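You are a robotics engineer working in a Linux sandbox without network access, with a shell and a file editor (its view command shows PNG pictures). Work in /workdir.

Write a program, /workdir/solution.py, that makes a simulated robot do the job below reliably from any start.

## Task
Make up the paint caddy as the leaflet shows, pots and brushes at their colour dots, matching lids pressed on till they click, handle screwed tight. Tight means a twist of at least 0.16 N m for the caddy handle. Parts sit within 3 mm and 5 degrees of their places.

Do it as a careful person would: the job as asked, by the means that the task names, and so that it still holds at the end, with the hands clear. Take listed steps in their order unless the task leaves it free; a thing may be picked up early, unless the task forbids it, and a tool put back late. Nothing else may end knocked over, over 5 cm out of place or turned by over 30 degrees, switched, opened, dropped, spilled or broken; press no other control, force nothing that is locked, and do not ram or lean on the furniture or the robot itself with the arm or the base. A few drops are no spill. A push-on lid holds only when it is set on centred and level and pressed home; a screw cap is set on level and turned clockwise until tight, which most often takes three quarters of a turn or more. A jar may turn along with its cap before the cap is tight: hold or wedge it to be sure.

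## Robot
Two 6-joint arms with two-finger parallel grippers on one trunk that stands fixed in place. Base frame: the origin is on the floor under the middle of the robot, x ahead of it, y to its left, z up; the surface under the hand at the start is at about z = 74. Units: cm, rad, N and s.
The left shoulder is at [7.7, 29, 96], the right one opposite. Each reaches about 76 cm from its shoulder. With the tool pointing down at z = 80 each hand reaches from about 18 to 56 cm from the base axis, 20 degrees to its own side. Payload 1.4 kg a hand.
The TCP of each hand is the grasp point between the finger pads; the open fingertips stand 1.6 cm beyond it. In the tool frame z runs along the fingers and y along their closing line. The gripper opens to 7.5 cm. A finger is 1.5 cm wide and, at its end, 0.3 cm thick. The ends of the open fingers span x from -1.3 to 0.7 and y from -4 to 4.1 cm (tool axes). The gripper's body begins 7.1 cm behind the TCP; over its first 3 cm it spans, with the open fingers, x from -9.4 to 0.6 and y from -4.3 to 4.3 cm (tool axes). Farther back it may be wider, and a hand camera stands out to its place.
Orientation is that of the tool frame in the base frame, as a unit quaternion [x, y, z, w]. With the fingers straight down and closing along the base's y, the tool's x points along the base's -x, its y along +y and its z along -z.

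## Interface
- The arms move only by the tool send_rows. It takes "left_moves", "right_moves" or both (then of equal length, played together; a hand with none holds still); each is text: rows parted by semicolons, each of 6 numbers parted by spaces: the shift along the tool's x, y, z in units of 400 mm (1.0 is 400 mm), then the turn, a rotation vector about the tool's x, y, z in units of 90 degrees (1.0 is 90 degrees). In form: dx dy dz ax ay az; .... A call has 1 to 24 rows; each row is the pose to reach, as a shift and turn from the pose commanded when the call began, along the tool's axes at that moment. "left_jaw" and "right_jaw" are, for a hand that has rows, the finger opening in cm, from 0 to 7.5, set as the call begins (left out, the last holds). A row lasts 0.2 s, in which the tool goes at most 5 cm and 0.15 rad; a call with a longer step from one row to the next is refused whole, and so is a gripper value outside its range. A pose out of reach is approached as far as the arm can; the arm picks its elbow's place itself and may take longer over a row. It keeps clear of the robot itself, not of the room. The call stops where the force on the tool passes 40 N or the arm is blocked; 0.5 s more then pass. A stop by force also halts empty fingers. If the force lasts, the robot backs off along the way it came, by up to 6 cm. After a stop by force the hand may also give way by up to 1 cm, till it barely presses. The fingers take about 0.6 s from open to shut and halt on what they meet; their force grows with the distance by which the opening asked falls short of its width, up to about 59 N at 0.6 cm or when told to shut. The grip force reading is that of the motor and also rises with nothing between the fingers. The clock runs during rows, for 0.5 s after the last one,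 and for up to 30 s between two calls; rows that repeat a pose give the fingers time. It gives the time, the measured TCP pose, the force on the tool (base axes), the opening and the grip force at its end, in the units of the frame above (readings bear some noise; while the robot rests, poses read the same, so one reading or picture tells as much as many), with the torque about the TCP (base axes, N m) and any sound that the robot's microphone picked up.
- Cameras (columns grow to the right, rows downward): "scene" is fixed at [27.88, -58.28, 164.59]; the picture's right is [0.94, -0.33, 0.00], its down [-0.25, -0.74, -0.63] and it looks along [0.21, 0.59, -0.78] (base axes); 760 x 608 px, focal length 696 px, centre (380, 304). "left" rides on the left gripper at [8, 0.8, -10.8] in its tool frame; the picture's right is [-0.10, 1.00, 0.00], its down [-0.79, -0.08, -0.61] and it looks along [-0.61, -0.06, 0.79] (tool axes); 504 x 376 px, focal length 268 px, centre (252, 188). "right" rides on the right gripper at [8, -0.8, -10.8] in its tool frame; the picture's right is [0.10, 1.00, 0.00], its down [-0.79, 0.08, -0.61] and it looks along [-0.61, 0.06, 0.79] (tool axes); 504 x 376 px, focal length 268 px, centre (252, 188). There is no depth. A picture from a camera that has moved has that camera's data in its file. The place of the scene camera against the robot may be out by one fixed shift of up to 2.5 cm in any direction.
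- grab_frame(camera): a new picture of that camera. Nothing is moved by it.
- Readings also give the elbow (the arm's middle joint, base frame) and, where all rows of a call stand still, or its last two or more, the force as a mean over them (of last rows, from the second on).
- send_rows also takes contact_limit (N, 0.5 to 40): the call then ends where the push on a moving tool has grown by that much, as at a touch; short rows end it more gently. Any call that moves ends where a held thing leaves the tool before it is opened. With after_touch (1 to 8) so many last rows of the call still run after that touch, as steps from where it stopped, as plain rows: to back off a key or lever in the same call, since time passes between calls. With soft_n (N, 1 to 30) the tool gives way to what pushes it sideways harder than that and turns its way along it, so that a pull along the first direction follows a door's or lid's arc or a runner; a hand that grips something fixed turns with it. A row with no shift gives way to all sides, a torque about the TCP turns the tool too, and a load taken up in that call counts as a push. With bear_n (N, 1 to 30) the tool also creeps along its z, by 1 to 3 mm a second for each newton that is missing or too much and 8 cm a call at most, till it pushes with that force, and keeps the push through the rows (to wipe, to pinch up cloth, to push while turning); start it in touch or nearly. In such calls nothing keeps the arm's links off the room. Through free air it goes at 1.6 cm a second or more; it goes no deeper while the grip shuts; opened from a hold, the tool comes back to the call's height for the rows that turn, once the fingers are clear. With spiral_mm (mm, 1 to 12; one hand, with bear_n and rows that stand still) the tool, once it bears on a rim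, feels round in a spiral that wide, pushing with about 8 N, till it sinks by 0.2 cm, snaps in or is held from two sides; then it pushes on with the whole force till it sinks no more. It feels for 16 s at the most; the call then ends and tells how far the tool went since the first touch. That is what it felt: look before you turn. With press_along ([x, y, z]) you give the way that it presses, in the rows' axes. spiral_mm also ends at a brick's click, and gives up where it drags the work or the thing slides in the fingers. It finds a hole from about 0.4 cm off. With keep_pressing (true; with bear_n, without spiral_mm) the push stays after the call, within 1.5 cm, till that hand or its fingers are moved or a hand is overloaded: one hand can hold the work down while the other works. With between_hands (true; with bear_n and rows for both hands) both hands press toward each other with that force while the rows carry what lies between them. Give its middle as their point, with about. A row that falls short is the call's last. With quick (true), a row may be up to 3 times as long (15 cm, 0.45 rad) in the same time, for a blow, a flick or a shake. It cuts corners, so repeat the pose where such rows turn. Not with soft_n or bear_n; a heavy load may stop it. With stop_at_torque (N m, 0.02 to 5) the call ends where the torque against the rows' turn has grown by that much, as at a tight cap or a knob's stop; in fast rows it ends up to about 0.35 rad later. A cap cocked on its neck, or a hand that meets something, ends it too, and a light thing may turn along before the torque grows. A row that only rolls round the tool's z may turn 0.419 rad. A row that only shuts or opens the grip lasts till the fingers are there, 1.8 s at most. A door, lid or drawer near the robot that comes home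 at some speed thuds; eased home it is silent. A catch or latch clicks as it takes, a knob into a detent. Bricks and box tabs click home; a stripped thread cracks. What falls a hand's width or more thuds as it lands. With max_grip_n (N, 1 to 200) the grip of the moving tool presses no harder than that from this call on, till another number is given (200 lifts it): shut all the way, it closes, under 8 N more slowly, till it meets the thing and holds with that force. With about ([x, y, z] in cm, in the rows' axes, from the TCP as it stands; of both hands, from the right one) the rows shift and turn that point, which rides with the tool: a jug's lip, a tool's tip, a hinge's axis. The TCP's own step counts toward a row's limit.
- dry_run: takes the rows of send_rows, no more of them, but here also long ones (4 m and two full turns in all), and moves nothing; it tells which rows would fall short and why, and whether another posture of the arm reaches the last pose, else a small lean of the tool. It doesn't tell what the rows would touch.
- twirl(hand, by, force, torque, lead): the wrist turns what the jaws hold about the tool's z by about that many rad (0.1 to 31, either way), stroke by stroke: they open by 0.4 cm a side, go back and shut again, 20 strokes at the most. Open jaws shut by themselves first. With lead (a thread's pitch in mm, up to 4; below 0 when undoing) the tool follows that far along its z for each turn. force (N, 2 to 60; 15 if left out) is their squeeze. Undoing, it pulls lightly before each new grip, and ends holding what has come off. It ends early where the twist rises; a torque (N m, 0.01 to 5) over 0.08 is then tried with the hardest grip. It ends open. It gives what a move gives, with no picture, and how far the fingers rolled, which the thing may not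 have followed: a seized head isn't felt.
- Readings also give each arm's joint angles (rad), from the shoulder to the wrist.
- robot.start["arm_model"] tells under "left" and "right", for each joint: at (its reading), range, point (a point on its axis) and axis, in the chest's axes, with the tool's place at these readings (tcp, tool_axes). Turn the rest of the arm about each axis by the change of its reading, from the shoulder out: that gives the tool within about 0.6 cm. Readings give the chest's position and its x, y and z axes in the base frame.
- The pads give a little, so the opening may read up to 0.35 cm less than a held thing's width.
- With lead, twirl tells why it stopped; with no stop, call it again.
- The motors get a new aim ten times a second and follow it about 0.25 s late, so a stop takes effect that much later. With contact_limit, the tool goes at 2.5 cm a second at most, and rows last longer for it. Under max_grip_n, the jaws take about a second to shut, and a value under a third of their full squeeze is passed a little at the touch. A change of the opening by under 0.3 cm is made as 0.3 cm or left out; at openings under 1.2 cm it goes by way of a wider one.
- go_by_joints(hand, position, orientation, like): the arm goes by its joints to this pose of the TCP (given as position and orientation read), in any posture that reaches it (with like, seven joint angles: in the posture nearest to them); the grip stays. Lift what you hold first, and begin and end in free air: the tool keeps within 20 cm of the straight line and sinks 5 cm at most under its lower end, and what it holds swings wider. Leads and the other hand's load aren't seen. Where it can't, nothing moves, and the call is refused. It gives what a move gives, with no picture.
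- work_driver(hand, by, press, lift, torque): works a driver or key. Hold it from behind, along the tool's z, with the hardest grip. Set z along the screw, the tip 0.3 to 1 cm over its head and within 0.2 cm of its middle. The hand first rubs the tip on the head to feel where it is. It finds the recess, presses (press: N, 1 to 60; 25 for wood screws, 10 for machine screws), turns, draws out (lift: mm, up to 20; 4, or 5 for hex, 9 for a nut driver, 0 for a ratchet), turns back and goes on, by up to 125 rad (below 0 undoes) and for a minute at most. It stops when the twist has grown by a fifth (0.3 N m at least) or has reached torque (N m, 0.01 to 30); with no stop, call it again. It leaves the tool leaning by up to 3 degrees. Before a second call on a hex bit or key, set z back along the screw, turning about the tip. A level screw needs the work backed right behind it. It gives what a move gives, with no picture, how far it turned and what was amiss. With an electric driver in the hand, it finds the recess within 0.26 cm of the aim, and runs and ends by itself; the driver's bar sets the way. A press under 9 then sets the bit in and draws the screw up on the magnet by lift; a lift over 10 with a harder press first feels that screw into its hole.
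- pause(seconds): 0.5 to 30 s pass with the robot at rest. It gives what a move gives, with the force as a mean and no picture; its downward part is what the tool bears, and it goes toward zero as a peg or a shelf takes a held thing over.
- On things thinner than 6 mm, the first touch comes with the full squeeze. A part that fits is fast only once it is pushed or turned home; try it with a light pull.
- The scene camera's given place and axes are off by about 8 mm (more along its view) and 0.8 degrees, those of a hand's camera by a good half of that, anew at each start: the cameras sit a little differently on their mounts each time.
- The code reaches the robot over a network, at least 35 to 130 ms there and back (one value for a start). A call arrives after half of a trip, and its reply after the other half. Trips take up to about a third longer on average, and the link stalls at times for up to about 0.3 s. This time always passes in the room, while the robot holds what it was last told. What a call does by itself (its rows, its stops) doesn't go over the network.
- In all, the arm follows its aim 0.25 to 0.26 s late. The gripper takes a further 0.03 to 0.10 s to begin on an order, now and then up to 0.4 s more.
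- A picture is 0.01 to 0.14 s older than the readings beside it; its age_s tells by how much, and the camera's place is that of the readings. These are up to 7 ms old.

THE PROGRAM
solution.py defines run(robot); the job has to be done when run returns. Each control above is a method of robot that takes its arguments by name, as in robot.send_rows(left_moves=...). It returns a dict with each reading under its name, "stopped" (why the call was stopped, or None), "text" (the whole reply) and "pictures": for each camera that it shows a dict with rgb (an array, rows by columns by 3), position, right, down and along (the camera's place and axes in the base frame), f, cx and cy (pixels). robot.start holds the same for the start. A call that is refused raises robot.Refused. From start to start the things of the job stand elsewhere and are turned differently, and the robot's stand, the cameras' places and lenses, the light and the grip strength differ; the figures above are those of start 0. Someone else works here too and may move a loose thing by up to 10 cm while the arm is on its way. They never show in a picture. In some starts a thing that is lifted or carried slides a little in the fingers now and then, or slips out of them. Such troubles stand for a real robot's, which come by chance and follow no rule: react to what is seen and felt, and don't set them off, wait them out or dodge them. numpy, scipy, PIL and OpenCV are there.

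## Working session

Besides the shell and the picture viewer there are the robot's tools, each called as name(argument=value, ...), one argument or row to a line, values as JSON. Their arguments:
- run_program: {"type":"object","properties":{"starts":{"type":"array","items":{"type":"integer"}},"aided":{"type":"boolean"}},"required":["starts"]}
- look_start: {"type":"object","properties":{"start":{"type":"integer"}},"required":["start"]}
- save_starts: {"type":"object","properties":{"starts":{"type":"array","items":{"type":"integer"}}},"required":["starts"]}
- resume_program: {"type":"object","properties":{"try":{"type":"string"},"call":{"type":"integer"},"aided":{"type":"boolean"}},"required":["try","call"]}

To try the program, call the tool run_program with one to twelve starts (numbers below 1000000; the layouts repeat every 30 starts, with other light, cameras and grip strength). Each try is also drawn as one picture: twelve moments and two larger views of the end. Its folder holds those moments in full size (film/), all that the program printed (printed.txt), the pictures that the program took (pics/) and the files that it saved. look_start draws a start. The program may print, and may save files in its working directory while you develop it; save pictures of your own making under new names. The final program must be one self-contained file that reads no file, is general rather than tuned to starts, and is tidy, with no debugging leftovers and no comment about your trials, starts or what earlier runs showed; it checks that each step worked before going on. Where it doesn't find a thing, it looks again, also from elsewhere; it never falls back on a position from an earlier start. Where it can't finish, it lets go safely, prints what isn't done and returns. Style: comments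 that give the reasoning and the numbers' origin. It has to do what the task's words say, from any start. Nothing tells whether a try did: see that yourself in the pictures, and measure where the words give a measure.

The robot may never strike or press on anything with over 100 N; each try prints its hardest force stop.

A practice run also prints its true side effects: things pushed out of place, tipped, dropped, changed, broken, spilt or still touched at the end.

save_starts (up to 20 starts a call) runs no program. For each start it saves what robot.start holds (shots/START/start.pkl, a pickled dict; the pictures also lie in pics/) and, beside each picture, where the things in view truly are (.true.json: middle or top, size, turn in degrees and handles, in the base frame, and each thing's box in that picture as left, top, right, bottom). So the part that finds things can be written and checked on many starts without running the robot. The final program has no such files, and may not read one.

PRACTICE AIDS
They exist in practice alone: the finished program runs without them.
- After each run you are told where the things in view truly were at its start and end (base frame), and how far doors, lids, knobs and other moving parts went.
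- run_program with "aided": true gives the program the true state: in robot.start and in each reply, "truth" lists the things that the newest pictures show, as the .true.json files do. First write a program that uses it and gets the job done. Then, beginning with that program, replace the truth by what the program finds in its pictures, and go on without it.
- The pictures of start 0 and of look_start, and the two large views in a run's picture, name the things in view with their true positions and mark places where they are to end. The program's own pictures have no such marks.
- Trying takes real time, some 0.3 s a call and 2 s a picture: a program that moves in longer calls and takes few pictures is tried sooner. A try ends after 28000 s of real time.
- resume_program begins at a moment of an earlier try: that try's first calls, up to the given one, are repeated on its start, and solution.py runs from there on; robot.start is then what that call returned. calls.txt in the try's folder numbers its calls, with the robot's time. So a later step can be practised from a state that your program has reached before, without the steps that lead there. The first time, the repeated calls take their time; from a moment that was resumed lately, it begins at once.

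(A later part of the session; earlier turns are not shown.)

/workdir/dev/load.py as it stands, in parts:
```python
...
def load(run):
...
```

View /workdir/v/a.png

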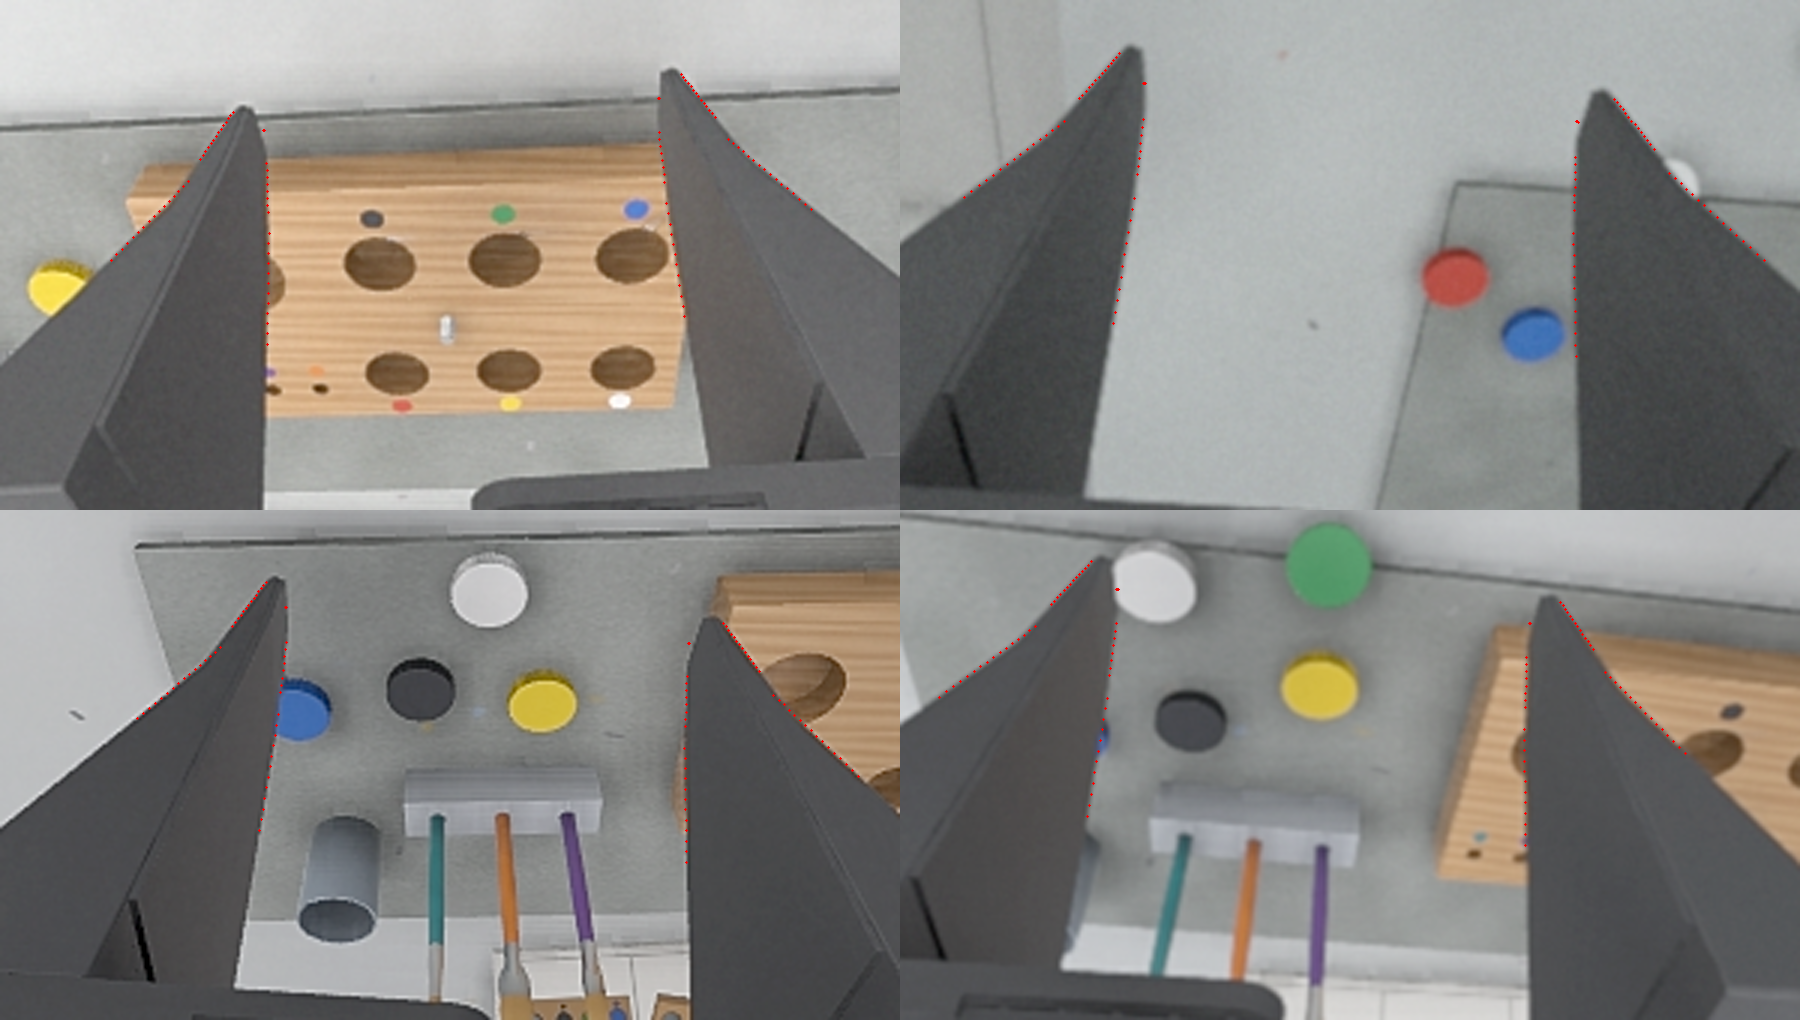

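```bash
cd /workdir; ls; ls dev runs; cat dev/kin.py dev/base.py dev/load.py
```

```text
dev
pics
runs
shots
solution.py
start0
v
dev:
base.py
exp1.py
exp2.py
exp3.py
fits.pkl
fits.txt
fits2.pkl
kin.py
load.py
mont.py
t1.py
t2.py
t3.py
t4.py
t5.py
t6.py
vis0.py

runs:
002_start1
004_start0
005_start0
005_start2
006_start0
007_start0
import numpy as np, pickle
from scipy.spatial.transform import Rotation as Rot
def rot(axis,a):
    a=np.asarray(a,float); c,s=np.cos(a),np.sin(a); i='xyz'.index(axis); j,k=(i+1)%3,(i+2)%3
    R=np.zeros(a.shape+(3,3)); R[...,i,i]=1; R[...,j,j]=c; R[...,k,k]=c; R[...,j,k]=-s; R[...,k,j]=s
    return R
DOWN=np.diag([-1.,1,-1])
def O(yaw=0,pitch=0,roll=0): return rot('z',np.radians(yaw))@rot('y',-np.radians(pitch))@rot('x',np.radians(roll))@DOWN
def rv(R): return Rot.from_matrix(R).as_rotvec()
class Kin:
    def __init__(s,m,chest=np.array([0,0,96.])):
        J=[0,1,3,4,5,6]; s.J=J
        at=np.array(m['at'])[J]; pt=np.array(m['point'])[J]+chest; ax=np.array(m['axis'],float)[J]
        tcp=np.array(m['tcp'])+chest; R=np.array(m['tool_axes']).T
        s.base=np.r_[pt[0,:2],pt[1,2]]; g=np.sign(ax[0,2]); s.sign=np.array([g,1,1,1,g,g]); s.zero=np.array([0,0,0,0,np.pi/2,0])
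        s.rng=np.sort((np.array(m['range'])[J]-s.zero[:,None])*s.sign[:,None],axis=1)
        s.l0=np.linalg.norm(pt[1,:2]-pt[0,:2]); s.l1=np.linalg.norm(pt[2]-pt[1]); s.l2=np.linalg.norm(pt[3]-pt[2])
        d=pt[3]-pt[2]; s.bend=at[1]+at[2]-np.arctan2(np.hypot(*d[:2]),d[2])
        w=pt[4]+ax[4]*((pt[5]-pt[4])@ax[4]); s.l3=np.linalg.norm(w-pt[3]); s.tool=R.T@(tcp-w)
    def angles(s,reading): return (np.array(reading)[s.J]-s.zero)*s.sign
    def frames(s,q):
        q=np.asarray(q,float)
        A=rot('z',q[...,0]); e=lambda a:(A@rot('y',a))[...,2]
        p1=s.base+s.l0*A[...,0]; p2=p1+s.l1*e(q[...,1]); p3=p2+s.l2*e(q[...,1]+q[...,2]-s.bend)
        B=A@rot('y',q[...,1]+q[...,2]+q[...,3]); p4=p3+s.l3*B[...,2]
        C=B@rot('x',q[...,4]); R=C@rot('z',q[...,5])
        return A,B,C,R,p1,p2,p3,p4
    def fk(s,q):
        A,B,C,R,p1,p2,p3,p4=s.frames(q); return p4+R@s.tool,R
    def jac(s,q):
        A,B,C,R,p1,p2,p3,p4=s.frames(q); p=p4+R@s.tool
        ax=np.array([A[:,2],A[:,1],A[:,1],A[:,1],B[:,0],C[:,2]]); pt=np.array([s.base,p1,p2,p3,p4,p4])
        return np.c_[np.cross(ax,p-pt),ax].T
    def ik(s,p,R):
        w=np.asarray(p)-R@s.tool-s.base
        q1=np.arctan2(w[...,1],w[...,0]); M=rot('z',-q1)@R
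        q5=-np.arcsin(np.clip(M[...,1,2],-1,1)); phi=np.arctan2(M[...,0,2],M[...,2,2])%(2*np.pi); q6=np.arctan2(M[...,1,0],M[...,1,1])
        r=np.hypot(w[...,0],w[...,1])-s.l0-s.l3*np.sin(phi); z=w[...,2]-s.l3*np.cos(phi)
        c=(r*r+z*z-s.l1**2-s.l2**2)/(2*s.l1*s.l2)
        e=np.arccos(np.where(np.abs(c)<=1,c,np.nan))
        q2=np.arctan2(r,z)-np.arctan2(s.l2*np.sin(e),s.l1+s.l2*np.cos(e)); q3=e+s.bend
        return np.stack(np.broadcast_arrays(q1,q2,q3,phi-q2-q3,q5,q6),-1)
    def margin(s,q):
        m=np.minimum(q-s.rng[:,0],s.rng[:,1]-q); m[...,2]=np.minimum(m[...,2],(q[...,2]-s.bend-0.2)*0.5)
        return np.nan_to_num(m.min(-1),nan=-1)
class Logged:
    def __init__(s,robot): s.r=robot; s.start=robot.start; s.Refused=robot.Refused; s.log=[]; s.note=None
    def __getattr__(s,name):
        def f(**kw):
            r=getattr(s.r,name)(**kw)
            q={k:v for k,v in r.items() if k!='pictures'}; q['pictures']={c:{a:b for a,b in p.items() if a!='rgb'} for c,p in r['pictures'].items()}
            s.log.append(dict(call=name,kw=kw,r=q,note=s.note)); return r
        return f
    def save(s): pickle.dump(dict(start=s.start,log=s.log),open('log.pkl','wb'))
class Arm0:
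    def __init__(s,robot,h,model):
        s.robot=robot; s.h=h; s.k=Kin(model); s.read(robot.start); s.cmd=(s.p.copy(),s.R.copy())
    def read(s,r):
        h=s.h; s.r=r; s.p=np.array(r[h+'_position']); s.q=s.k.angles(r[h+'_joint angles']); s.R=s.k.fk(s.q)[1]; s.f=np.array(r[h+'_force']); s.gap=r[h+'_finger_gap']
    def rows(s,poses,**kw):
        p0,R0=s.cmd
        t=';'.join(' '.join('%.6f'%v for v in np.r_[R0.T@(p-p0)/40,rv(R0.T@R)/(np.pi/2)]) for p,R in poses)
        if 'jaw' in kw: kw[s.h+'_jaw']=kw.pop('jaw')
        s.robot.note=dict(h=s.h,cmd=poses[-1],frm=s.cmd)
        r=s.robot.send_rows(**{s.h+'_moves':t},**kw); s.cmd=poses[-1]; s.read(r)
        ex=[l for l in r['text'].split('\n') if not l.startswith(('left_','right_','chest','clock')) and 'joints allow' not in l]
        if ex: print(ex)
        return r
    def line(s,p,R,step=3,turn=.1,hold=0,**kw):
        p=np.array(p,float); p0,R0=s.cmd; w=rv(R0.T@R)
        n=int(max(np.ceil(np.linalg.norm(p-p0)/step),np.ceil(np.linalg.norm(w)/turn),1))
        P=[(p0+(p-p0)*k/n,R0@Rot.from_rotvec(w*k/n).as_matrix()) for k in range(1,n+1)]
        P+=[P[-1]]*hold
        for i in range(0,len(P),24): r=s.rows(P[i:i+24],**kw)
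        return r
    def joints(s,p,R,hold=0,**kw):
        q0=s.k.ik(*s.cmd); q1=s.k.ik(np.array(p,float),R)
        for n in range(1,100):
            P,Rs=s.k.fk(q0+np.outer(np.arange(n+1)/n,q1-q0))
            if np.linalg.norm(np.diff(P,axis=0),axis=1).max()<3.5 and np.linalg.norm(rv(Rs[1:]@Rs[:-1].transpose(0,2,1)),axis=1).max()<.12: break
        P=list(zip(P[1:],Rs[1:])); P+=[P[-1]]*hold
        for i in range(0,len(P),24): r=s.rows(P[i:i+24],**kw)
        return r
import pickle,glob,numpy as np,cv2,os
def load(run):
    d=run if '/' in run else glob.glob(f'/workdir/runs/{run}*')[0]
    L=pickle.load(open(d+'/log.pkl','rb'))
    files=[f for f in sorted(glob.glob(d+'/pics/*.png'),key=lambda f:int(os.path.basename(f).split('_')[0])) if not os.path.basename(f).startswith('000_')]
    g=[e for e in L['log'] if e['call']=='grab_frame']
    files=files[len(files)-len(g):]
    for e,f in zip(g,files):
        assert f.endswith(e['kw']['camera']+'.png'); e['file']=f
    return L
def img(e): return cv2.imread(e['file'])[...,::-1].copy()
```

```bash
cd /workdir; cat dev/vis0.py dev/t3.py dev/exp3.py
```

```text
from kin import *; from load import *
from scipy.optimize import least_squares
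from scipy import ndimage
class Cam:
    def __init__(s,p,R,f,c): s.p=np.array(p,float); s.R=R; s.f=f; s.c=np.array(c)
    @staticmethod
    def of(d):
        U,_,V=np.linalg.svd(np.c_[d['right'],d['down'],d['along']]); return Cam(d['position'],U@V,d['f'],(d['cx']-.5,d['cy']-.5))
    def proj(s,P):
        Q=(P-s.p)@s.R; return Q[...,:2]/np.maximum(Q[...,2:],.1)*s.f+s.c
    def moved(s,x,about=None):
        D=Rot.from_rotvec(x[3:]).as_matrix(); about=s.p if about is None else about
        return Cam(about+D@(s.p-about)+x[:3],D@s.R,s.f,s.c)
def sample(im,uv):
    sh=uv.shape[:-1]; uv=uv.reshape(-1,1,2).astype(np.float32); out=[]
    for i in range(0,len(uv),30000): out.append(cv2.remap(im,uv[i:i+30000],None,cv2.INTER_CUBIC,borderMode=cv2.BORDER_REPLICATE))
    return np.concatenate(out).reshape(sh+im.shape[2:])
G0=dict(row=4.25,pitch=6.5,rh=1.9,dx=7.2,dx2=7.2,rd=.65,bx=-3.55,by=-14.17,rb=2.6,sx=5.35,sy=-11.15,sp=2.83,rs=.5,sdx=3.72,rsd=.45,x0=-9.1,x1=7.95,y0=-18.77,y1=9.63,h=2.4)
WOOD=np.array([200,150,100.])
COL=dict(blue=(50,100,210),green=(60,150,80),black=(55,55,60),white=(230,230,230),yellow=(235,200,50),red=(200,60,50),orange=(235,120,50),purple=(110,70,150),teal=(50,140,140))
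def circ(c,r,n):
    a=np.arange(n)*2*np.pi/n; N=np.c_[np.cos(a),np.sin(a),0*a]; return np.r_[c,0]+r*N,N
def model(g):
    P=[];N=[];W=[]
    def add(pn,col):
        w=WOOD-np.array(col); P.append(pn[0]);N.append(pn[1]);W.append(np.tile(w/np.linalg.norm(w),(len(pn[0]),1)))
    for i,c in enumerate(['black','green','blue','red','yellow','white']):
        s=1 if i>2 else -1; y=(i%3-1)*g['pitch']
        add(circ((s*g['row'],y),g['rh'],32),(90,60,30)); add(circ((g['dx'] if s>0 else -g['dx2'],y),g['rd'],16),COL[c])
    add(circ((g['bx'],g['by']),g['rb'],40),(90,60,30))
    for i,c in enumerate(['orange','purple','teal']):
        add(circ((g['sx'],g['sy']-i*g['sp']),g['rs'],12),(50,30,10)); add(circ((g['sdx'],g['sy']-i*g['sp']),g['rsd'],12),COL[c])
    C=np.array([[g['x0'],g['y0'],0],[g['x1'],g['y0'],0],[g['x1'],g['y1'],0],[g['x0'],g['y1'],0]])
    for i in range(4):
        a,b=C[i],C[(i+1)%4]; t=np.linspace(.03,.97,30)[:,None]; n=np.cross(b-a,[0,0,1]); n/=np.linalg.norm(n)
        P.append(a+(b-a)*t);N.append(np.tile(n,(30,1)));W.append(np.tile([-.75,0,.66],(30,1)))
    return np.vstack(P),np.vstack(N),np.vstack(W)
def grip_mask(im,gap):
    m=(im.max(2)<95)&(np.ptp(im,axis=2)<25)
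    m=cv2.morphologyEx(m.astype(np.uint8),cv2.MORPH_OPEN,np.ones((3,3)))
    l,n=ndimage.label(m); k=np.unique(l[-3:,200:300]); m=np.isin(l,k[k>0])
    return cv2.dilate(ndimage.binary_fill_holes(m).astype(np.uint8),np.ones((9,9)))>0
def measure(im,mask,cam,P,N,W,w):
    uv=cam.proj(P); t=cam.proj(P+.01*np.cross(N,[0,0,1]))-uv; n=np.c_[-t[:,1],t[:,0]]; n/=np.linalg.norm(n,axis=1)[:,None]+1e-9
    n*=np.sign(np.sum(n*(cam.proj(P+.01*N)-uv),1))[:,None]
    s=np.arange(-w-1,w+1.01,.5); prof=np.einsum('ijk,ik->ij',sample(im,uv[:,None]+s[None,:,None]*n[:,None]),W)
    g=prof[:,2:]-prof[:,:-2]; s=s[1:-1]; k=(g*np.exp(-.5*(s/w)**2))[:,1:-1].argmax(1)+1; i=np.arange(len(k))
    a,b,c=g[i,k-1],g[i,k],g[i,k+1]; off=s[k]+.5*np.clip(.5*(a-c)/(a-2*b+c-1e-9),-1,1)
    H,Wd=mask.shape; ok=(uv[:,0]>3)&(uv[:,0]<Wd-4)&(uv[:,1]>3)&(uv[:,1]<H-4)&(b>8)&((P-cam.p)@cam.R[:,2]>2)
    ok[ok]=~mask[uv[ok,1].astype(int),uv[ok,0].astype(int)]
    out=np.abs(W[:,1])<1e-9; ok&=~(out&(np.sum((cam.p-P)*N,1)>0))
    return ok,uv+off[:,None]*n,n
def coarse(im,mask,cam,g,org):
    wood=im[...,0]-im[...,2]; wood=cv2.GaussianBlur(np.clip(wood,0,90),(0,0),2)
    X,Y=np.meshgrid(np.arange(-14,13,.7),np.arange(-23,14,.7)); X=X.ravel();Y=Y.ravel()
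    v=((X>g['x0'])&(X<g['x1'])&(Y>g['y0'])&(Y<g['y1']))*1.
    for cx,cy,r in [(s*4.25,y,1.9) for s in(-1,1) for y in(-6.5,0,6.5)]+[(g['bx'],g['by'],2.6)]: v[np.hypot(X-cx,Y-cy)<r]=.3
    P=np.c_[X,Y,0*X]+org; best=(-9,)
    for rz in np.radians(np.arange(-8,8.1,2)):
        c1=cam.moved(np.r_[0,0,0,cam.R[:,2]*rz]); uv=c1.proj(P)
        for du in range(-40,41,4):
            for dv in range(-40,41,4):
                u=(uv+[du,dv]).astype(int); ok=(u[:,0]>=0)&(u[:,0]<504)&(u[:,1]>=0)&(u[:,1]<376); ok[ok]=~mask[u[ok,1],u[ok,0]]
                if ok.sum()<100: continue
                a=wood[u[ok,1],u[ok,0]]; b=v[ok]; a=a-a.mean(); b=b-b.mean(); sc=a@b/np.sqrt((a@a)*(b@b)+1e-9)
                if sc>best[0]: best=(sc,c1,du,dv)
    sc,c1,du,dv=best
    return c1.moved(np.r_[0,0,0,c1.R@np.array([dv,-du,0])/300]),sc
def fit(im,mask,cam,g,org,ws=(12,8,8,5,3,2,2)):
    P,N,W=model(g); P=P+org
    for w in ws:
        ok,q,n=measure(im,mask,cam,P,N,W,w)
        f=lambda x:np.r_[np.sum((cam.moved(x).proj(P[ok])-q[ok])*n[ok],1),x[:3]*.3]
        r=least_squares(f,np.zeros(6),loss='cauchy',f_scale=w/5,max_nfev=12); cam=cam.moved(r.x)
    return cam,ok,q,n,r.fun[:-3]
if __name__=='__main__':
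    import sys
    out=[]
    for run,org in (('005_start0',[55,14.22,77.3]),('005_start2',[55,9.22,77.3])):
        L=load(run); org=np.array(org)
        for i,e in enumerate(L['log']):
            if e['call']!='grab_frame': last=e; continue
            h=e['kw']['camera']
            if h=='scene': continue
            im=img(e).astype(np.float32); mask=grip_mask(im,0); c0=Cam.of(e['r']['pictures'][h])
            c,sc=coarse(im,mask,c0,G0,org); c,ok,q,n,res=fit(im,mask,c,G0,org)
            print(run,h,i,'%.2f'%sc,ok.sum(),(np.abs(res)<.5).sum(),'%.2f'%np.median(np.abs(res)),(c.p-c0.p).round(2),np.degrees(rv(c.R@c0.R.T)).round(1))
            out.append(dict(run=run,h=h,i=i,file=e['file'],c0=c0,c=c,org=org,good=(np.abs(res)<.5).sum(),n=ok.sum(),last=last))
    pickle.dump([{**o,'c0':vars(o['c0']),'c':vars(o['c'])} for o in out],open('fits.pkl','wb'))
from vis0 import *
np.set_printoptions(precision=2,suppress=True,linewidth=220)
F=pickle.load(open('fits2.pkl','rb'))
for run in('005_start0','005_start2'):
  L=load(run)
  for h in('left','right'):
    k=Kin(L['start']['arm_model'][h]); FF=[o for o in F if o['run']==run and o['h']==h]
    q=np.array([k.angles(o['last']['r'][h+'_joint angles']) for o in FF]); qc=np.array([k.ik(*o['last']['note']['cmd']) if o['last']['note'] else np.full(6,np.nan) for o in FF])
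    for i in range(len(q)):
        if np.isnan(qc[i,0]): qc[i]=qc[i-1]
    p,R=k.fk(q); c0p=np.array([o['c0']['p'] for o in FF]); c0R=np.array([o['c0']['R'] for o in FF])
    mp=np.einsum('nji,nj->ni',R,c0p-p); mR=R.transpose(0,2,1)@c0R
    print(run,h,len(FF),'mount',mp.mean(0),mp.std(0),np.degrees(rv(mR@mR[0].T).std(0)))
    mp=mp.mean(0); mR=Rot.from_matrix(mR).mean().as_matrix()
    cp=np.array([o['c']['p'] for o in FF]); cR=np.array([o['c']['R'] for o in FF]); org=FF[0]['org']
    A,B,C,R,p1,p2,p3,p4=k.frames(q)
    pts=[(p1+p2)/2,(p2+p3)/2,(p3+p4)/2,p4+R@np.array([0,0,6.])]; ms=[1.3,1.,.5,.8]
    g=np.array([0,0,-1.]); tq=np.zeros_like(q)
    for j,(ax,o,i0) in enumerate([(A[...,2],p1,0),(A[...,1],p1,0),(A[...,1],p2,1),(A[...,1],p3,2),(B[...,0],p4,3),(C[...,2],p4,3)]):
        tq[:,j]=sum(m*np.sum(np.cross(P-o,g)*ax,1) for P,m in zip(pts[i0:],ms[i0:]))/10
    sg=np.tanh((qc-q)/np.radians([.15,.6,.5,.5,.4,.4]))
    def f(x,use,full=False):
        x=x*use
        qq=q+np.radians(x[:6]+x[6:12]*tq+x[12:18]*sg+x[30:36]*np.tanh(tq*10)+x[36:42]*(q-q.mean(0)))
        p,R=k.fk(qq); P=p+R@(mp+x[18:21]); RR=R@Rot.from_rotvec(np.radians(x[21:24])).as_matrix()@mR
        D=Rot.from_rotvec(np.radians(x[27:30])).as_matrix()
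        tp=org+x[24:27]+(cp-org)@D.T; tR=D@cR
        e=rv(RR@tR.transpose(0,2,1)); ep=P+RR[...,2]*14-tp-tR[...,2]*14
        if full: return ep,np.degrees(e)
        return np.r_[ep.ravel(),e.ravel()*20,x*.003]
    for name,idx in (('mount+base',list(range(18,30))),('off',list(range(6))+list(range(18,30))),('off+flex',list(range(12))+list(range(18,30))),('off+flex+dir',list(range(30))),('+gravsign',list(range(36))),('+gain',list(range(42)))):
        use=np.zeros(42); use[idx]=1
        r=least_squares(f,np.zeros(42),args=(use,),loss='soft_l1',f_scale=.1); ep,e=f(r.x,use,True); x=r.x*use
        print('  ',name,'pos',ep.std(0),'ang',e.std(0))
        if name in('off+flex+dir','+gain'): print('       off',x[:6],'flex',x[6:12],'dir',x[12:18],'mount',x[18:24],'\n       base',x[24:30],'gs',x[30:36],'gain',x[36:])
def run(robot):
    robot=Logged(robot)
    try: main(robot)
    finally: robot.save()
def main(robot):
    A={h:Arm0(robot,h,robot.start['arm_model'][h]) for h in('left','right')}
    A['right'].joints([28,-45,97],O(0,10))
    a=A['left']; k=a.k
    a.joints([40,12,95],O(-20,20),jaw=0)
    a.joints([56,14,86],O(-20,30),hold=2)
    q0=k.ik(*a.cmd); amp=np.radians([1.2,2.8,2.4,2.6,1.8,1.8])
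    ph=np.r_[np.arange(0,1,.05),np.arange(1,-1,-.05),np.arange(-1,1,.05)]
    for t in ph: a.rows([k.fk(q0+amp*t)])
    a.joints([54.5,19,83],O(-15,30),hold=2)
    for z in list(np.arange(82.5,74,-.5))+list(np.arange(74,83,1.)):
        r=a.line([54.5,19,z],O(-15,30),hold=2); print(z,a.p,a.f,r['left_mean force'],r['stopped'])
        if r['stopped']: break
    a.joints([54.5,19,83],O(-15,30),hold=2)
    r=a.line([54.5,19,76],O(-15,30),contact_limit=4,step=1); print(r['text'])
    r=robot.send_rows(left_moves='0 0 0 0 0 0;0 0 0 0 0 0'); print(r['left_position'],r['left_force'])
    r=robot.send_rows(left_moves=';'.join(['0 0 0 0 0 0']*10),bear_n=10,press_along=[.5,0,.866]); print(r['text'])
    r=robot.send_rows(left_moves='0 0 0 0 0 0;0 0 0 0 0 0'); print(r['left_position'],r['left_force'])
    r=robot.send_rows(left_moves='-.05 0 -.0866 0 0 0;-.05 0 -.0866 0 0 0'); print(r['left_position'],r['left_force'])
    r=robot.go_by_joints(hand='left',position=[54.5,19,86],orientation=list(Rot.from_matrix(O(-15,30)).as_quat())); print(r['text'])
```

View /workdir/start0/pics/000_scene.png

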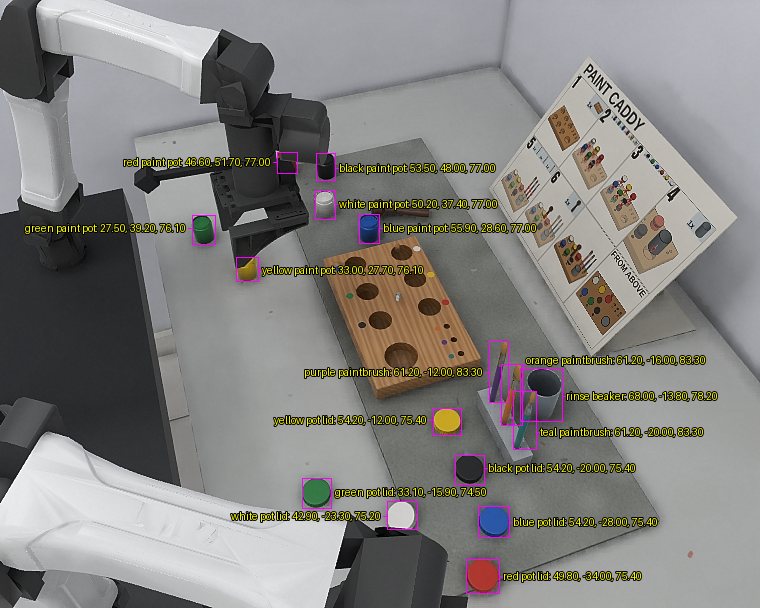

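```bash
cd /workdir; ls runs/005_start0/pics | head -30; ls runs/005_start0/pics | wc -l; cat shots/2/pics/000_scene.true.json | head -c 1500; echo; cat runs/007_start0/printed.txt | tail -60 | cut -c1-250; cat dev/mont.py
```

```text
000_left.json
000_left.png
000_right.json
000_right.png
000_scene.json
000_scene.png
005_scene.json
005_scene.png
007_left.json
007_left.png
009_left.json
009_left.png
012_left.json
012_left.png
014_left.json
014_left.png
016_left.json
016_left.png
018_left.json
018_left.png
021_left.json
021_left.png
024_left.json
024_left.png
027_left.json
027_left.png
029_left.json
029_left.png
031_left.json
031_left.png
208
{"time_s": 0.0, "things": [{"name": "white paint pot", "centre": [52.6, 32.8, 77.0], "size": [3.6, 3.6, 4.2], "yaw": -62.0, "tilt": 0, "foot_top_z": [74.9, 79.1], "box": [299, 232, 316, 255]}, {"name": "yellow paint pot", "centre": [39.7, 26.3, 75.8], "size": [3.6, 3.6, 4.2], "yaw": 86.0, "tilt": 90, "foot_top_z": [73.5, 78.1], "box": [261, 275, 283, 294]}, {"name": "red paint pot", "centre": [37.3, 43.0, 76.1], "size": [3.6, 3.6, 4.2], "yaw": -47.0, "tilt": 0, "foot_top_z": [74.0, 78.2]}, {"name": "blue paint pot", "centre": [52.8, 22.4, 77.0], "size": [3.6, 3.6, 4.2], "yaw": 42.0, "tilt": 0, "foot_top_z": [74.9, 79.1], "box": [322, 258, 336, 271]}, {"name": "green paint pot", "centre": [31.0, 30.5, 76.1], "size": [3.6, 3.6, 4.2], "yaw": 64.0, "tilt": 0, "foot_top_z": [74.0, 78.2], "box": [218, 275, 236, 298]}, {"name": "black paint pot", "centre": [54.5, 44.1, 77.0], "size": [3.6, 3.6, 4.2], "yaw": 163.0, "tilt": 0, "foot_top_z": [74.9, 79.1]}, {"name": "orange paintbrush", "centre": [61.2, -21.0, 83.3], "size": [1.6, 0.9, 16.8], "yaw": -90.0, "tilt": 0, "foot_top_z": [74.9, 91.7], "box": [471, 336, 482, 385]}, {"name": "purple paintbrush",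 "centre": [61.2, -17.0, 83.3], "size": [1.1, 0.9, 16.8], "yaw": -90.0, "tilt": 0, "foot_top_z": [74.9, 91.7], "box": [459, 323, 469, 372]}, {"name": "teal paintbrush", "centre": [61.2, -25.0, 83.3], "size": [0.9, 0.9, 16.8], "yaw": -90.0, "tilt": 0, "foot_top_z": [74.9, 91.7], "box": [482, 351, 493, 399]}, {"name": "rinse beaker", "centr
left_finger_gap: 0.0
left_gripper_force: 45.2
left_joint angles: [0.223, 0.723, 0.0, 1.606, 0.264, 1.536, -0.047]
left_elbow: [25.0, 25.7, 115.81]
right_position: [27.62, -44.93, 96.84]
right_orientation: [-0.003, 0.997, 0.001, 0.076]
right_force: [-0.2, -0.4, -0.6]
right_moment: [0.01, -0.01, -0.02]
right_finger_gap: 7.49
right_gripper_force: 0.0
right_joint angles: [-0.567, -0.012, 0.0, 1.866, 1.161, 1.487, -0.567]
right_elbow: [7.4, -30.9, 122.41]
left joints allow a turn about the tool's z of: [2.094, -2.094]
chest position: [-0.0, -0.01, 96.0]
chest axes: [[1.0, 0.0, 0.0001], [0.0, 1.0, 0.0], [-0.0001, 0.0, 1.0]]
stopped in row 6 (left hand): the force on the tool changed by as much as was asked; the commanded pose now lies on the row's line, as far along as the tool got
[54.81, 18.51, 80.53] [0.0, -0.3, 0.4]
clock: 123.3
left_position: [55.71, 18.28, 80.29]
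left_orientation: [0.135, 0.948, -0.042, 0.286]
left_force: [-3.2, 1.2, 10.7]
left_mean force: [-1.32, 0.36, 5.6]
left_moment: [0.05, 0.22, 0.06]
left_finger_gap: 0.0
left_gripper_force: 45.1
left_joint angles: [0.223, 0.737, 0.0, 1.607, 0.211, 1.536, -0.047]
left_elbow: [25.2, 25.58, 115.6]
right_position: [27.62, -44.93, 96.84]
right_orientation: [-0.003, 0.997, 0.001, 0.076]
right_force: [-0.6, 0.5, -0.5]
right_mean force: [-0.05, 0.17, -0.1]
right_moment: [-0.03, 0.03, 0.01]
right_finger_gap: 7.49
right_gripper_force: 0.1
right_joint angles: [-0.567, -0.012, 0.0, 1.866, 1.161, 1.487, -0.567]
right_elbow: [7.4, -30.9, 122.41]
left joints allow a turn about the tool's z of: [2.094, -2.094]
chest position: [-0.02, -0.01, 96.0]
chest axes: [[1.0, 0.0, 0.0002], [0.0, 1.0, 0.0], [-0.0002, 0.0, 1.0]]
[55.83, 18.28, 80.29] [-3.7, 0.8, 10.2]
[55.82, 18.3, 80.61] [0.1, -0.7, -1.3]
clock: 126.1
left_position: [54.65, 18.65, 84.35]
left_orientation: [0.134, 0.956, -0.039, 0.257]
left_force: [0.7, 0.4, -2.2]
left_moment: [-0.02, -0.06, -0.08]
left_finger_gap: 0.0
left_gripper_force: 45.5
left_joint angles: [0.222, 0.667, 0.0, 1.527, 0.422, 1.536, -0.047]
left_elbow: [23.9, 26.01, 116.79]
right_position: [27.62, -44.94, 96.85]
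right_orientation: [-0.003, 0.997, 0.001, 0.076]
right_force: [-0.3, -0.2, 0.7]
right_moment: [0.0, -0.03, 0.01]
right_finger_gap: 7.49
right_gripper_force: 0.0
right_joint angles: [-0.567, -0.012, 0.0, 1.866, 1.161, 1.487, -0.567]
right_elbow: [7.4, -30.9, 122.41]
chest position: [-0.0, -0.01, 96.0]
chest axes: [[1.0, 0.0, 0.0], [0.0, 1.0, 0.0], [0.0, 0.0, 1.0]]
import sys
from PIL import Image, ImageDraw
def mont(files,out,cols=3,scale=1):
    ims=[Image.open(f).convert('RGB') for f in files]
    w,h=int(504*scale),int(376*scale)
    W=Image.new('RGB',(w*cols,h*((len(ims)+cols-1)//cols)))
    for i,(im,f) in enumerate(zip(ims,files)):
        im=im.resize((w,h),Image.LANCZOS); ImageDraw.Draw(im).text((4,4),f.split('/')[-1],fill=(255,0,255))
        W.paste(im,(w*(i%cols),h*(i//cols)))
    W.save(out)
if __name__=='__main__':
    mont(sys.argv[4:],sys.argv[1],int(sys.argv[2]),float(sys.argv[3]))
```

```bash
cd /workdir; python - <<'E'
import json,glob
for s in range(30):
    T={}
    for f in glob.glob(f'shots/{s}/pics/*.true.json'):
        j=json.load(open(f))
        L=j if isinstance(j,list) else j.get('things',j)
        for t in L: T[t['name']]=t
    if s==0: print(T['red paint pot'])
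    print(s,' | '.join(n.replace(' paint pot','P').replace(' pot lid','L').replace(' paintbrush','B').replace('rinse ','').replace('caddy ','')+' '+','.join('%.0f'%v for v in t['middle'][:2])+('' if abs(t['middle'][2]-round(t['middle'][2]))<-1 else ',%.1f'%t['middle'][2]) for n,t in sorted(T.items(),key=lambda a:a[0].split()[-1]) if 'brush' not in n or 'orange' in n))
E
```

```text
{'name': 'red paint pot', 'centre': [46.6, 51.7, 77.0], 'size': [3.6, 3.6, 4.2], 'yaw': 37.0, 'tilt': 0, 'foot_top_z': [74.9, 79.1]}Traceback (most recent call last):
  File "<stdin>", line 9, in <module>
  File "<stdin>", line 9, in <genexpr>
KeyError: 'middle'
```

```bash
cd /workdir; cat > dev/truths.py <<'E'
import json,glob
def truth(s):
    T={}
    for f in glob.glob(f'/workdir/shots/{s}/pics/*.true.json'):
        for t in json.load(open(f))['things']: T[t['name']]=t
    return T
if __name__=='__main__':
  for s in range(30):
    T=truth(s)
    print(s,' '.join(n.replace(' paint pot','P').replace(' pot lid','L').replace(' paintbrush','B').replace('rinse ','').replace('caddy ','')[-4:][-1]+':'+','.join('%.0f'%v for v in t['centre'][:2])+('/%d'%t['tilt'] if t['tilt'] else '')+('@%d'%t['yaw'] if 'handle' in n or t['tilt']>60 else '') for n,t in sorted(T.items(),key=lambda a:a[0].split()[-1]) if 'brush' not in n or 'orange' in n))
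E
python dev/truths.py; python dev/mont.py v/m.png 3 1 runs/005_start0/pics/0{07,12,18,24,29}_left.png start0/pics/000_right.png
```

```text
0 r:68,-14 L:43,-23/21 L:54,-12 L:50,-34 L:54,-28 L:33,-16 L:54,-20 B:61,-16 P:50,37 P:33,28 P:47,52 P:56,29 P:28,39 P:54,48
1 r:71,-28 L:32,-11 L:54,-12 L:44,-34/21 L:48,-27 L:38,1 L:55,-21 B:61,-16 P:53,42 P:46,28 P:46,48 P:55,32 P:31,26 P:53,52
2 r:69,-36 L:29,-16 L:54,-19 L:41,-31 L:54,-36 L:39,-18 L:48,-27 B:61,-21 P:53,33 P:40,26/90@86 P:37,43 P:53,22 P:31,30 P:54,44
3 r:67,-14 L:36,-8 L:54,-12 L:28,-25 L:53,-33 L:43,-14/20 L:51,-19 B:61,-16 P:51,36 P:40,26/90@-86 P:36,47 P:51,31 P:42,37/20 P:54,45
4 r:66,-36 L:46,-27 L:54,-24 L:35,-42 L:54,-38 L:35,-4 L:53,-31 B:61,-26 P:53,26 P:45,22 P:48,40 P:55,20 P:35,25 P:55,48/90@176
5 r:66,-27 L:47,-22 L:49,-15 L:35,-24 L:51,-33 L:37,-6 L:54,-25 B:61,-21 P:54,30 P:47,25 P:46,52/90@-2 P:52,24 P:46,38 P:55,44
6 r:68,-29 L:32,-10 L:55,-9 L:43,-29/24 L:53,-26 L:47,-12 L:56,-19 B:61,-16 P:55,38 P:45,31 P:36,43 P:55,28 P:49,38 P:52,52
7 r:69,-21 L:34,-15 L:55,-6 L:45,-27 L:53,-25 L:39,8 L:53,-18 B:61,-11 P:53,45 P:42,32/18 P:33,46 P:55,35 P:33,39 P:52,57
8 r:69,-26 L:32,-9 L:54,-12 L:36,-25 L:54,-28 L:47,-12 L:54,-20 B:61,-16 P:52,39 P:38,29 P:34,49 P:52,30 P:39,41/90@84 P:49,49
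9 r:70,-19 L:43,-23/22 L:52,-11 L:29,-28 L:54,-28 L:28,4 L:50,-18 B:61,-16 P:55,38 P:47,28 P:49,52 P:55,30 P:31,41 P:55,46
10 r:71,-10 L:38,-18 L:54,-7 L:50,-30/27 L:54,-23 L:40,-12 L:55,-17 B:61,-11 P:55,39 P:39,35/90@84 P:47,49 P:55,31 P:32,34 P:52,57
11 r:67,-30 L:47,-30 L:54,-22 L:36,-32 L:55,-40 L:38,-3 L:54,-29 B:61,-26 P:55,28 P:48,22 P:46,42 P:55,20 P:32,35 P:53,38
12 r:70,-14 L:45,-12 L:52,-9 L:47,-26 L:54,-23 L:31,3 L:55,-17 B:61,-11 P:51,40 P:41,29 P:30,47 P:55,33 P:33,38 P:55,51
13 r:67,-14 L:35,-9 L:54,-12 L:37,-22 L:50,-35/28 L:45,-11 L:53,-21 B:61,-16 P:55,36 P:47,30 P:35,34 P:55,30 P:49,35 P:56,50
14 r:68,-26 L:34,-13 L:54,-12 L:37,-28 L:54,-28 L:47,-12 L:53,-19 B:61,-16 P:55,38 P:39,28/90@90 P:36,47 P:55,30 P:25,25 P:51,45
15 r:70,-35 L:47,-30 L:55,-19 L:35,-43 L:56,-40 L:32,-24 L:54,-30 B:61,-26 P:52,29 P:49,19 P:30,36 P:55,20 P:47,28 P:52,38
16 r:67,-38 L:45,-32 L:51,-23 L:26,-33 L:56,-37 L:43,-24/26 L:54,-30 B:61,-26 P:55,28 P:40,21 P:30,41 P:54,22 P:39,34 P:49,37
17 r:69,-23 L:44,-18 L:55,-11 L:46,-32 L:54,-28 L:45,-9 L:54,-20 B:61,-16 P:53,33 P:45,29 P:30,46 P:53,27 P:38,27 P:49,46
18 r:66,-27 L:48,-18 L:55,-9 L:33,-29 L:54,-31 L:32,-14 L:54,-20 B:61,-16 P:56,40 P:37,20 P:33,42 P:52,32 P:46,37 P:53,46
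19 r:64,-26 L:30,-13 L:56,-13 L:39,-23 L:55,-30 L:28,-2 L:54,-21 B:61,-16 P:55,38 P:47,30 P:50,52 P:54,29 P:47,40 P:55,46
20 r:70,-28 e:62,41/86@8 L:48,-16 L:55,-10 L:28,-16 L:52,-29 L:31,-6 L:54,-20 B:61,-16 P:53,36 P:44,27 P:39,48/90@-94 P:55,30 P:31,22
21 r:72,-24 e:61,40/86@-129 L:47,-20 L:54,-12 L:33,-16 L:56,-32 L:39,-8 L:54,-20 B:61,-16 P:52,35 P:38,21 P:55,30 P:35,33 P:50,45
22 r:68,-32 L:45,-27 L:54,-17 L:45,-36 L:52,-38 L:43,-19/22 L:53,-23 B:61,-21 P:55,30 P:47,24 P:42,40/19 P:55,25 P:47,33 P:51,40
23 r:71,-23 L:29,-16 L:54,-11 L:46,-36/23 L:55,-36/21 L:32,-7 L:51,-18 B:61,-16 P:55,38 P:25,21 P:37,44 P:49,32 P:47,38 P:56,50
24 r:68,-34 L:47,-20 L:54,-12 L:46,-32 L:52,-27 L:38,-9 L:54,-20 B:61,-16 P:49,38 P:46,26 P:38,42 P:52,32 P:29,28 P:53,49
25 r:62,-20 L:46,-18 L:53,-8 L:46,-25 L:55,-28 L:46,-10 L:54,-15 B:61,-11 P:55,43 P:47,35 P:28,44 P:55,35 P:47,43 P:49,57
26 r:65,-31 L:29,-10 L:55,-9 L:39,-30 L:55,-29 L:38,-14 L:52,-18 B:61,-16 P:55,38 P:36,24 P:39,48/90@95 P:50,29 P:38,35 P:56,51
27 r:61,-26 L:32,-19 L:54,-12 L:42,-27/16 L:52,-31 L:36,-11 L:54,-20 B:61,-16 P:52,40 P:44,33 P:40,50/90@92 P:53,28 P:35,33 P:53,58/90@2
28 r:65,-38 e:68,31/86@-127 L:43,-27/20 L:54,-17 L:42,-34/15 L:49,-33 L:40,-3 L:49,-24 B:61,-21 P:54,32 P:45,23 P:45,38 P:44,29 P:51,46
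29 r:62,-16 L:32,0 L:53,-3 L:31,-18 L:52,-18 L:47,-2 L:49,-10 B:61,-6 P:55,45 P:34,22 P:39,59/90@85 P:55,40 P:45,42 P:52,50
```

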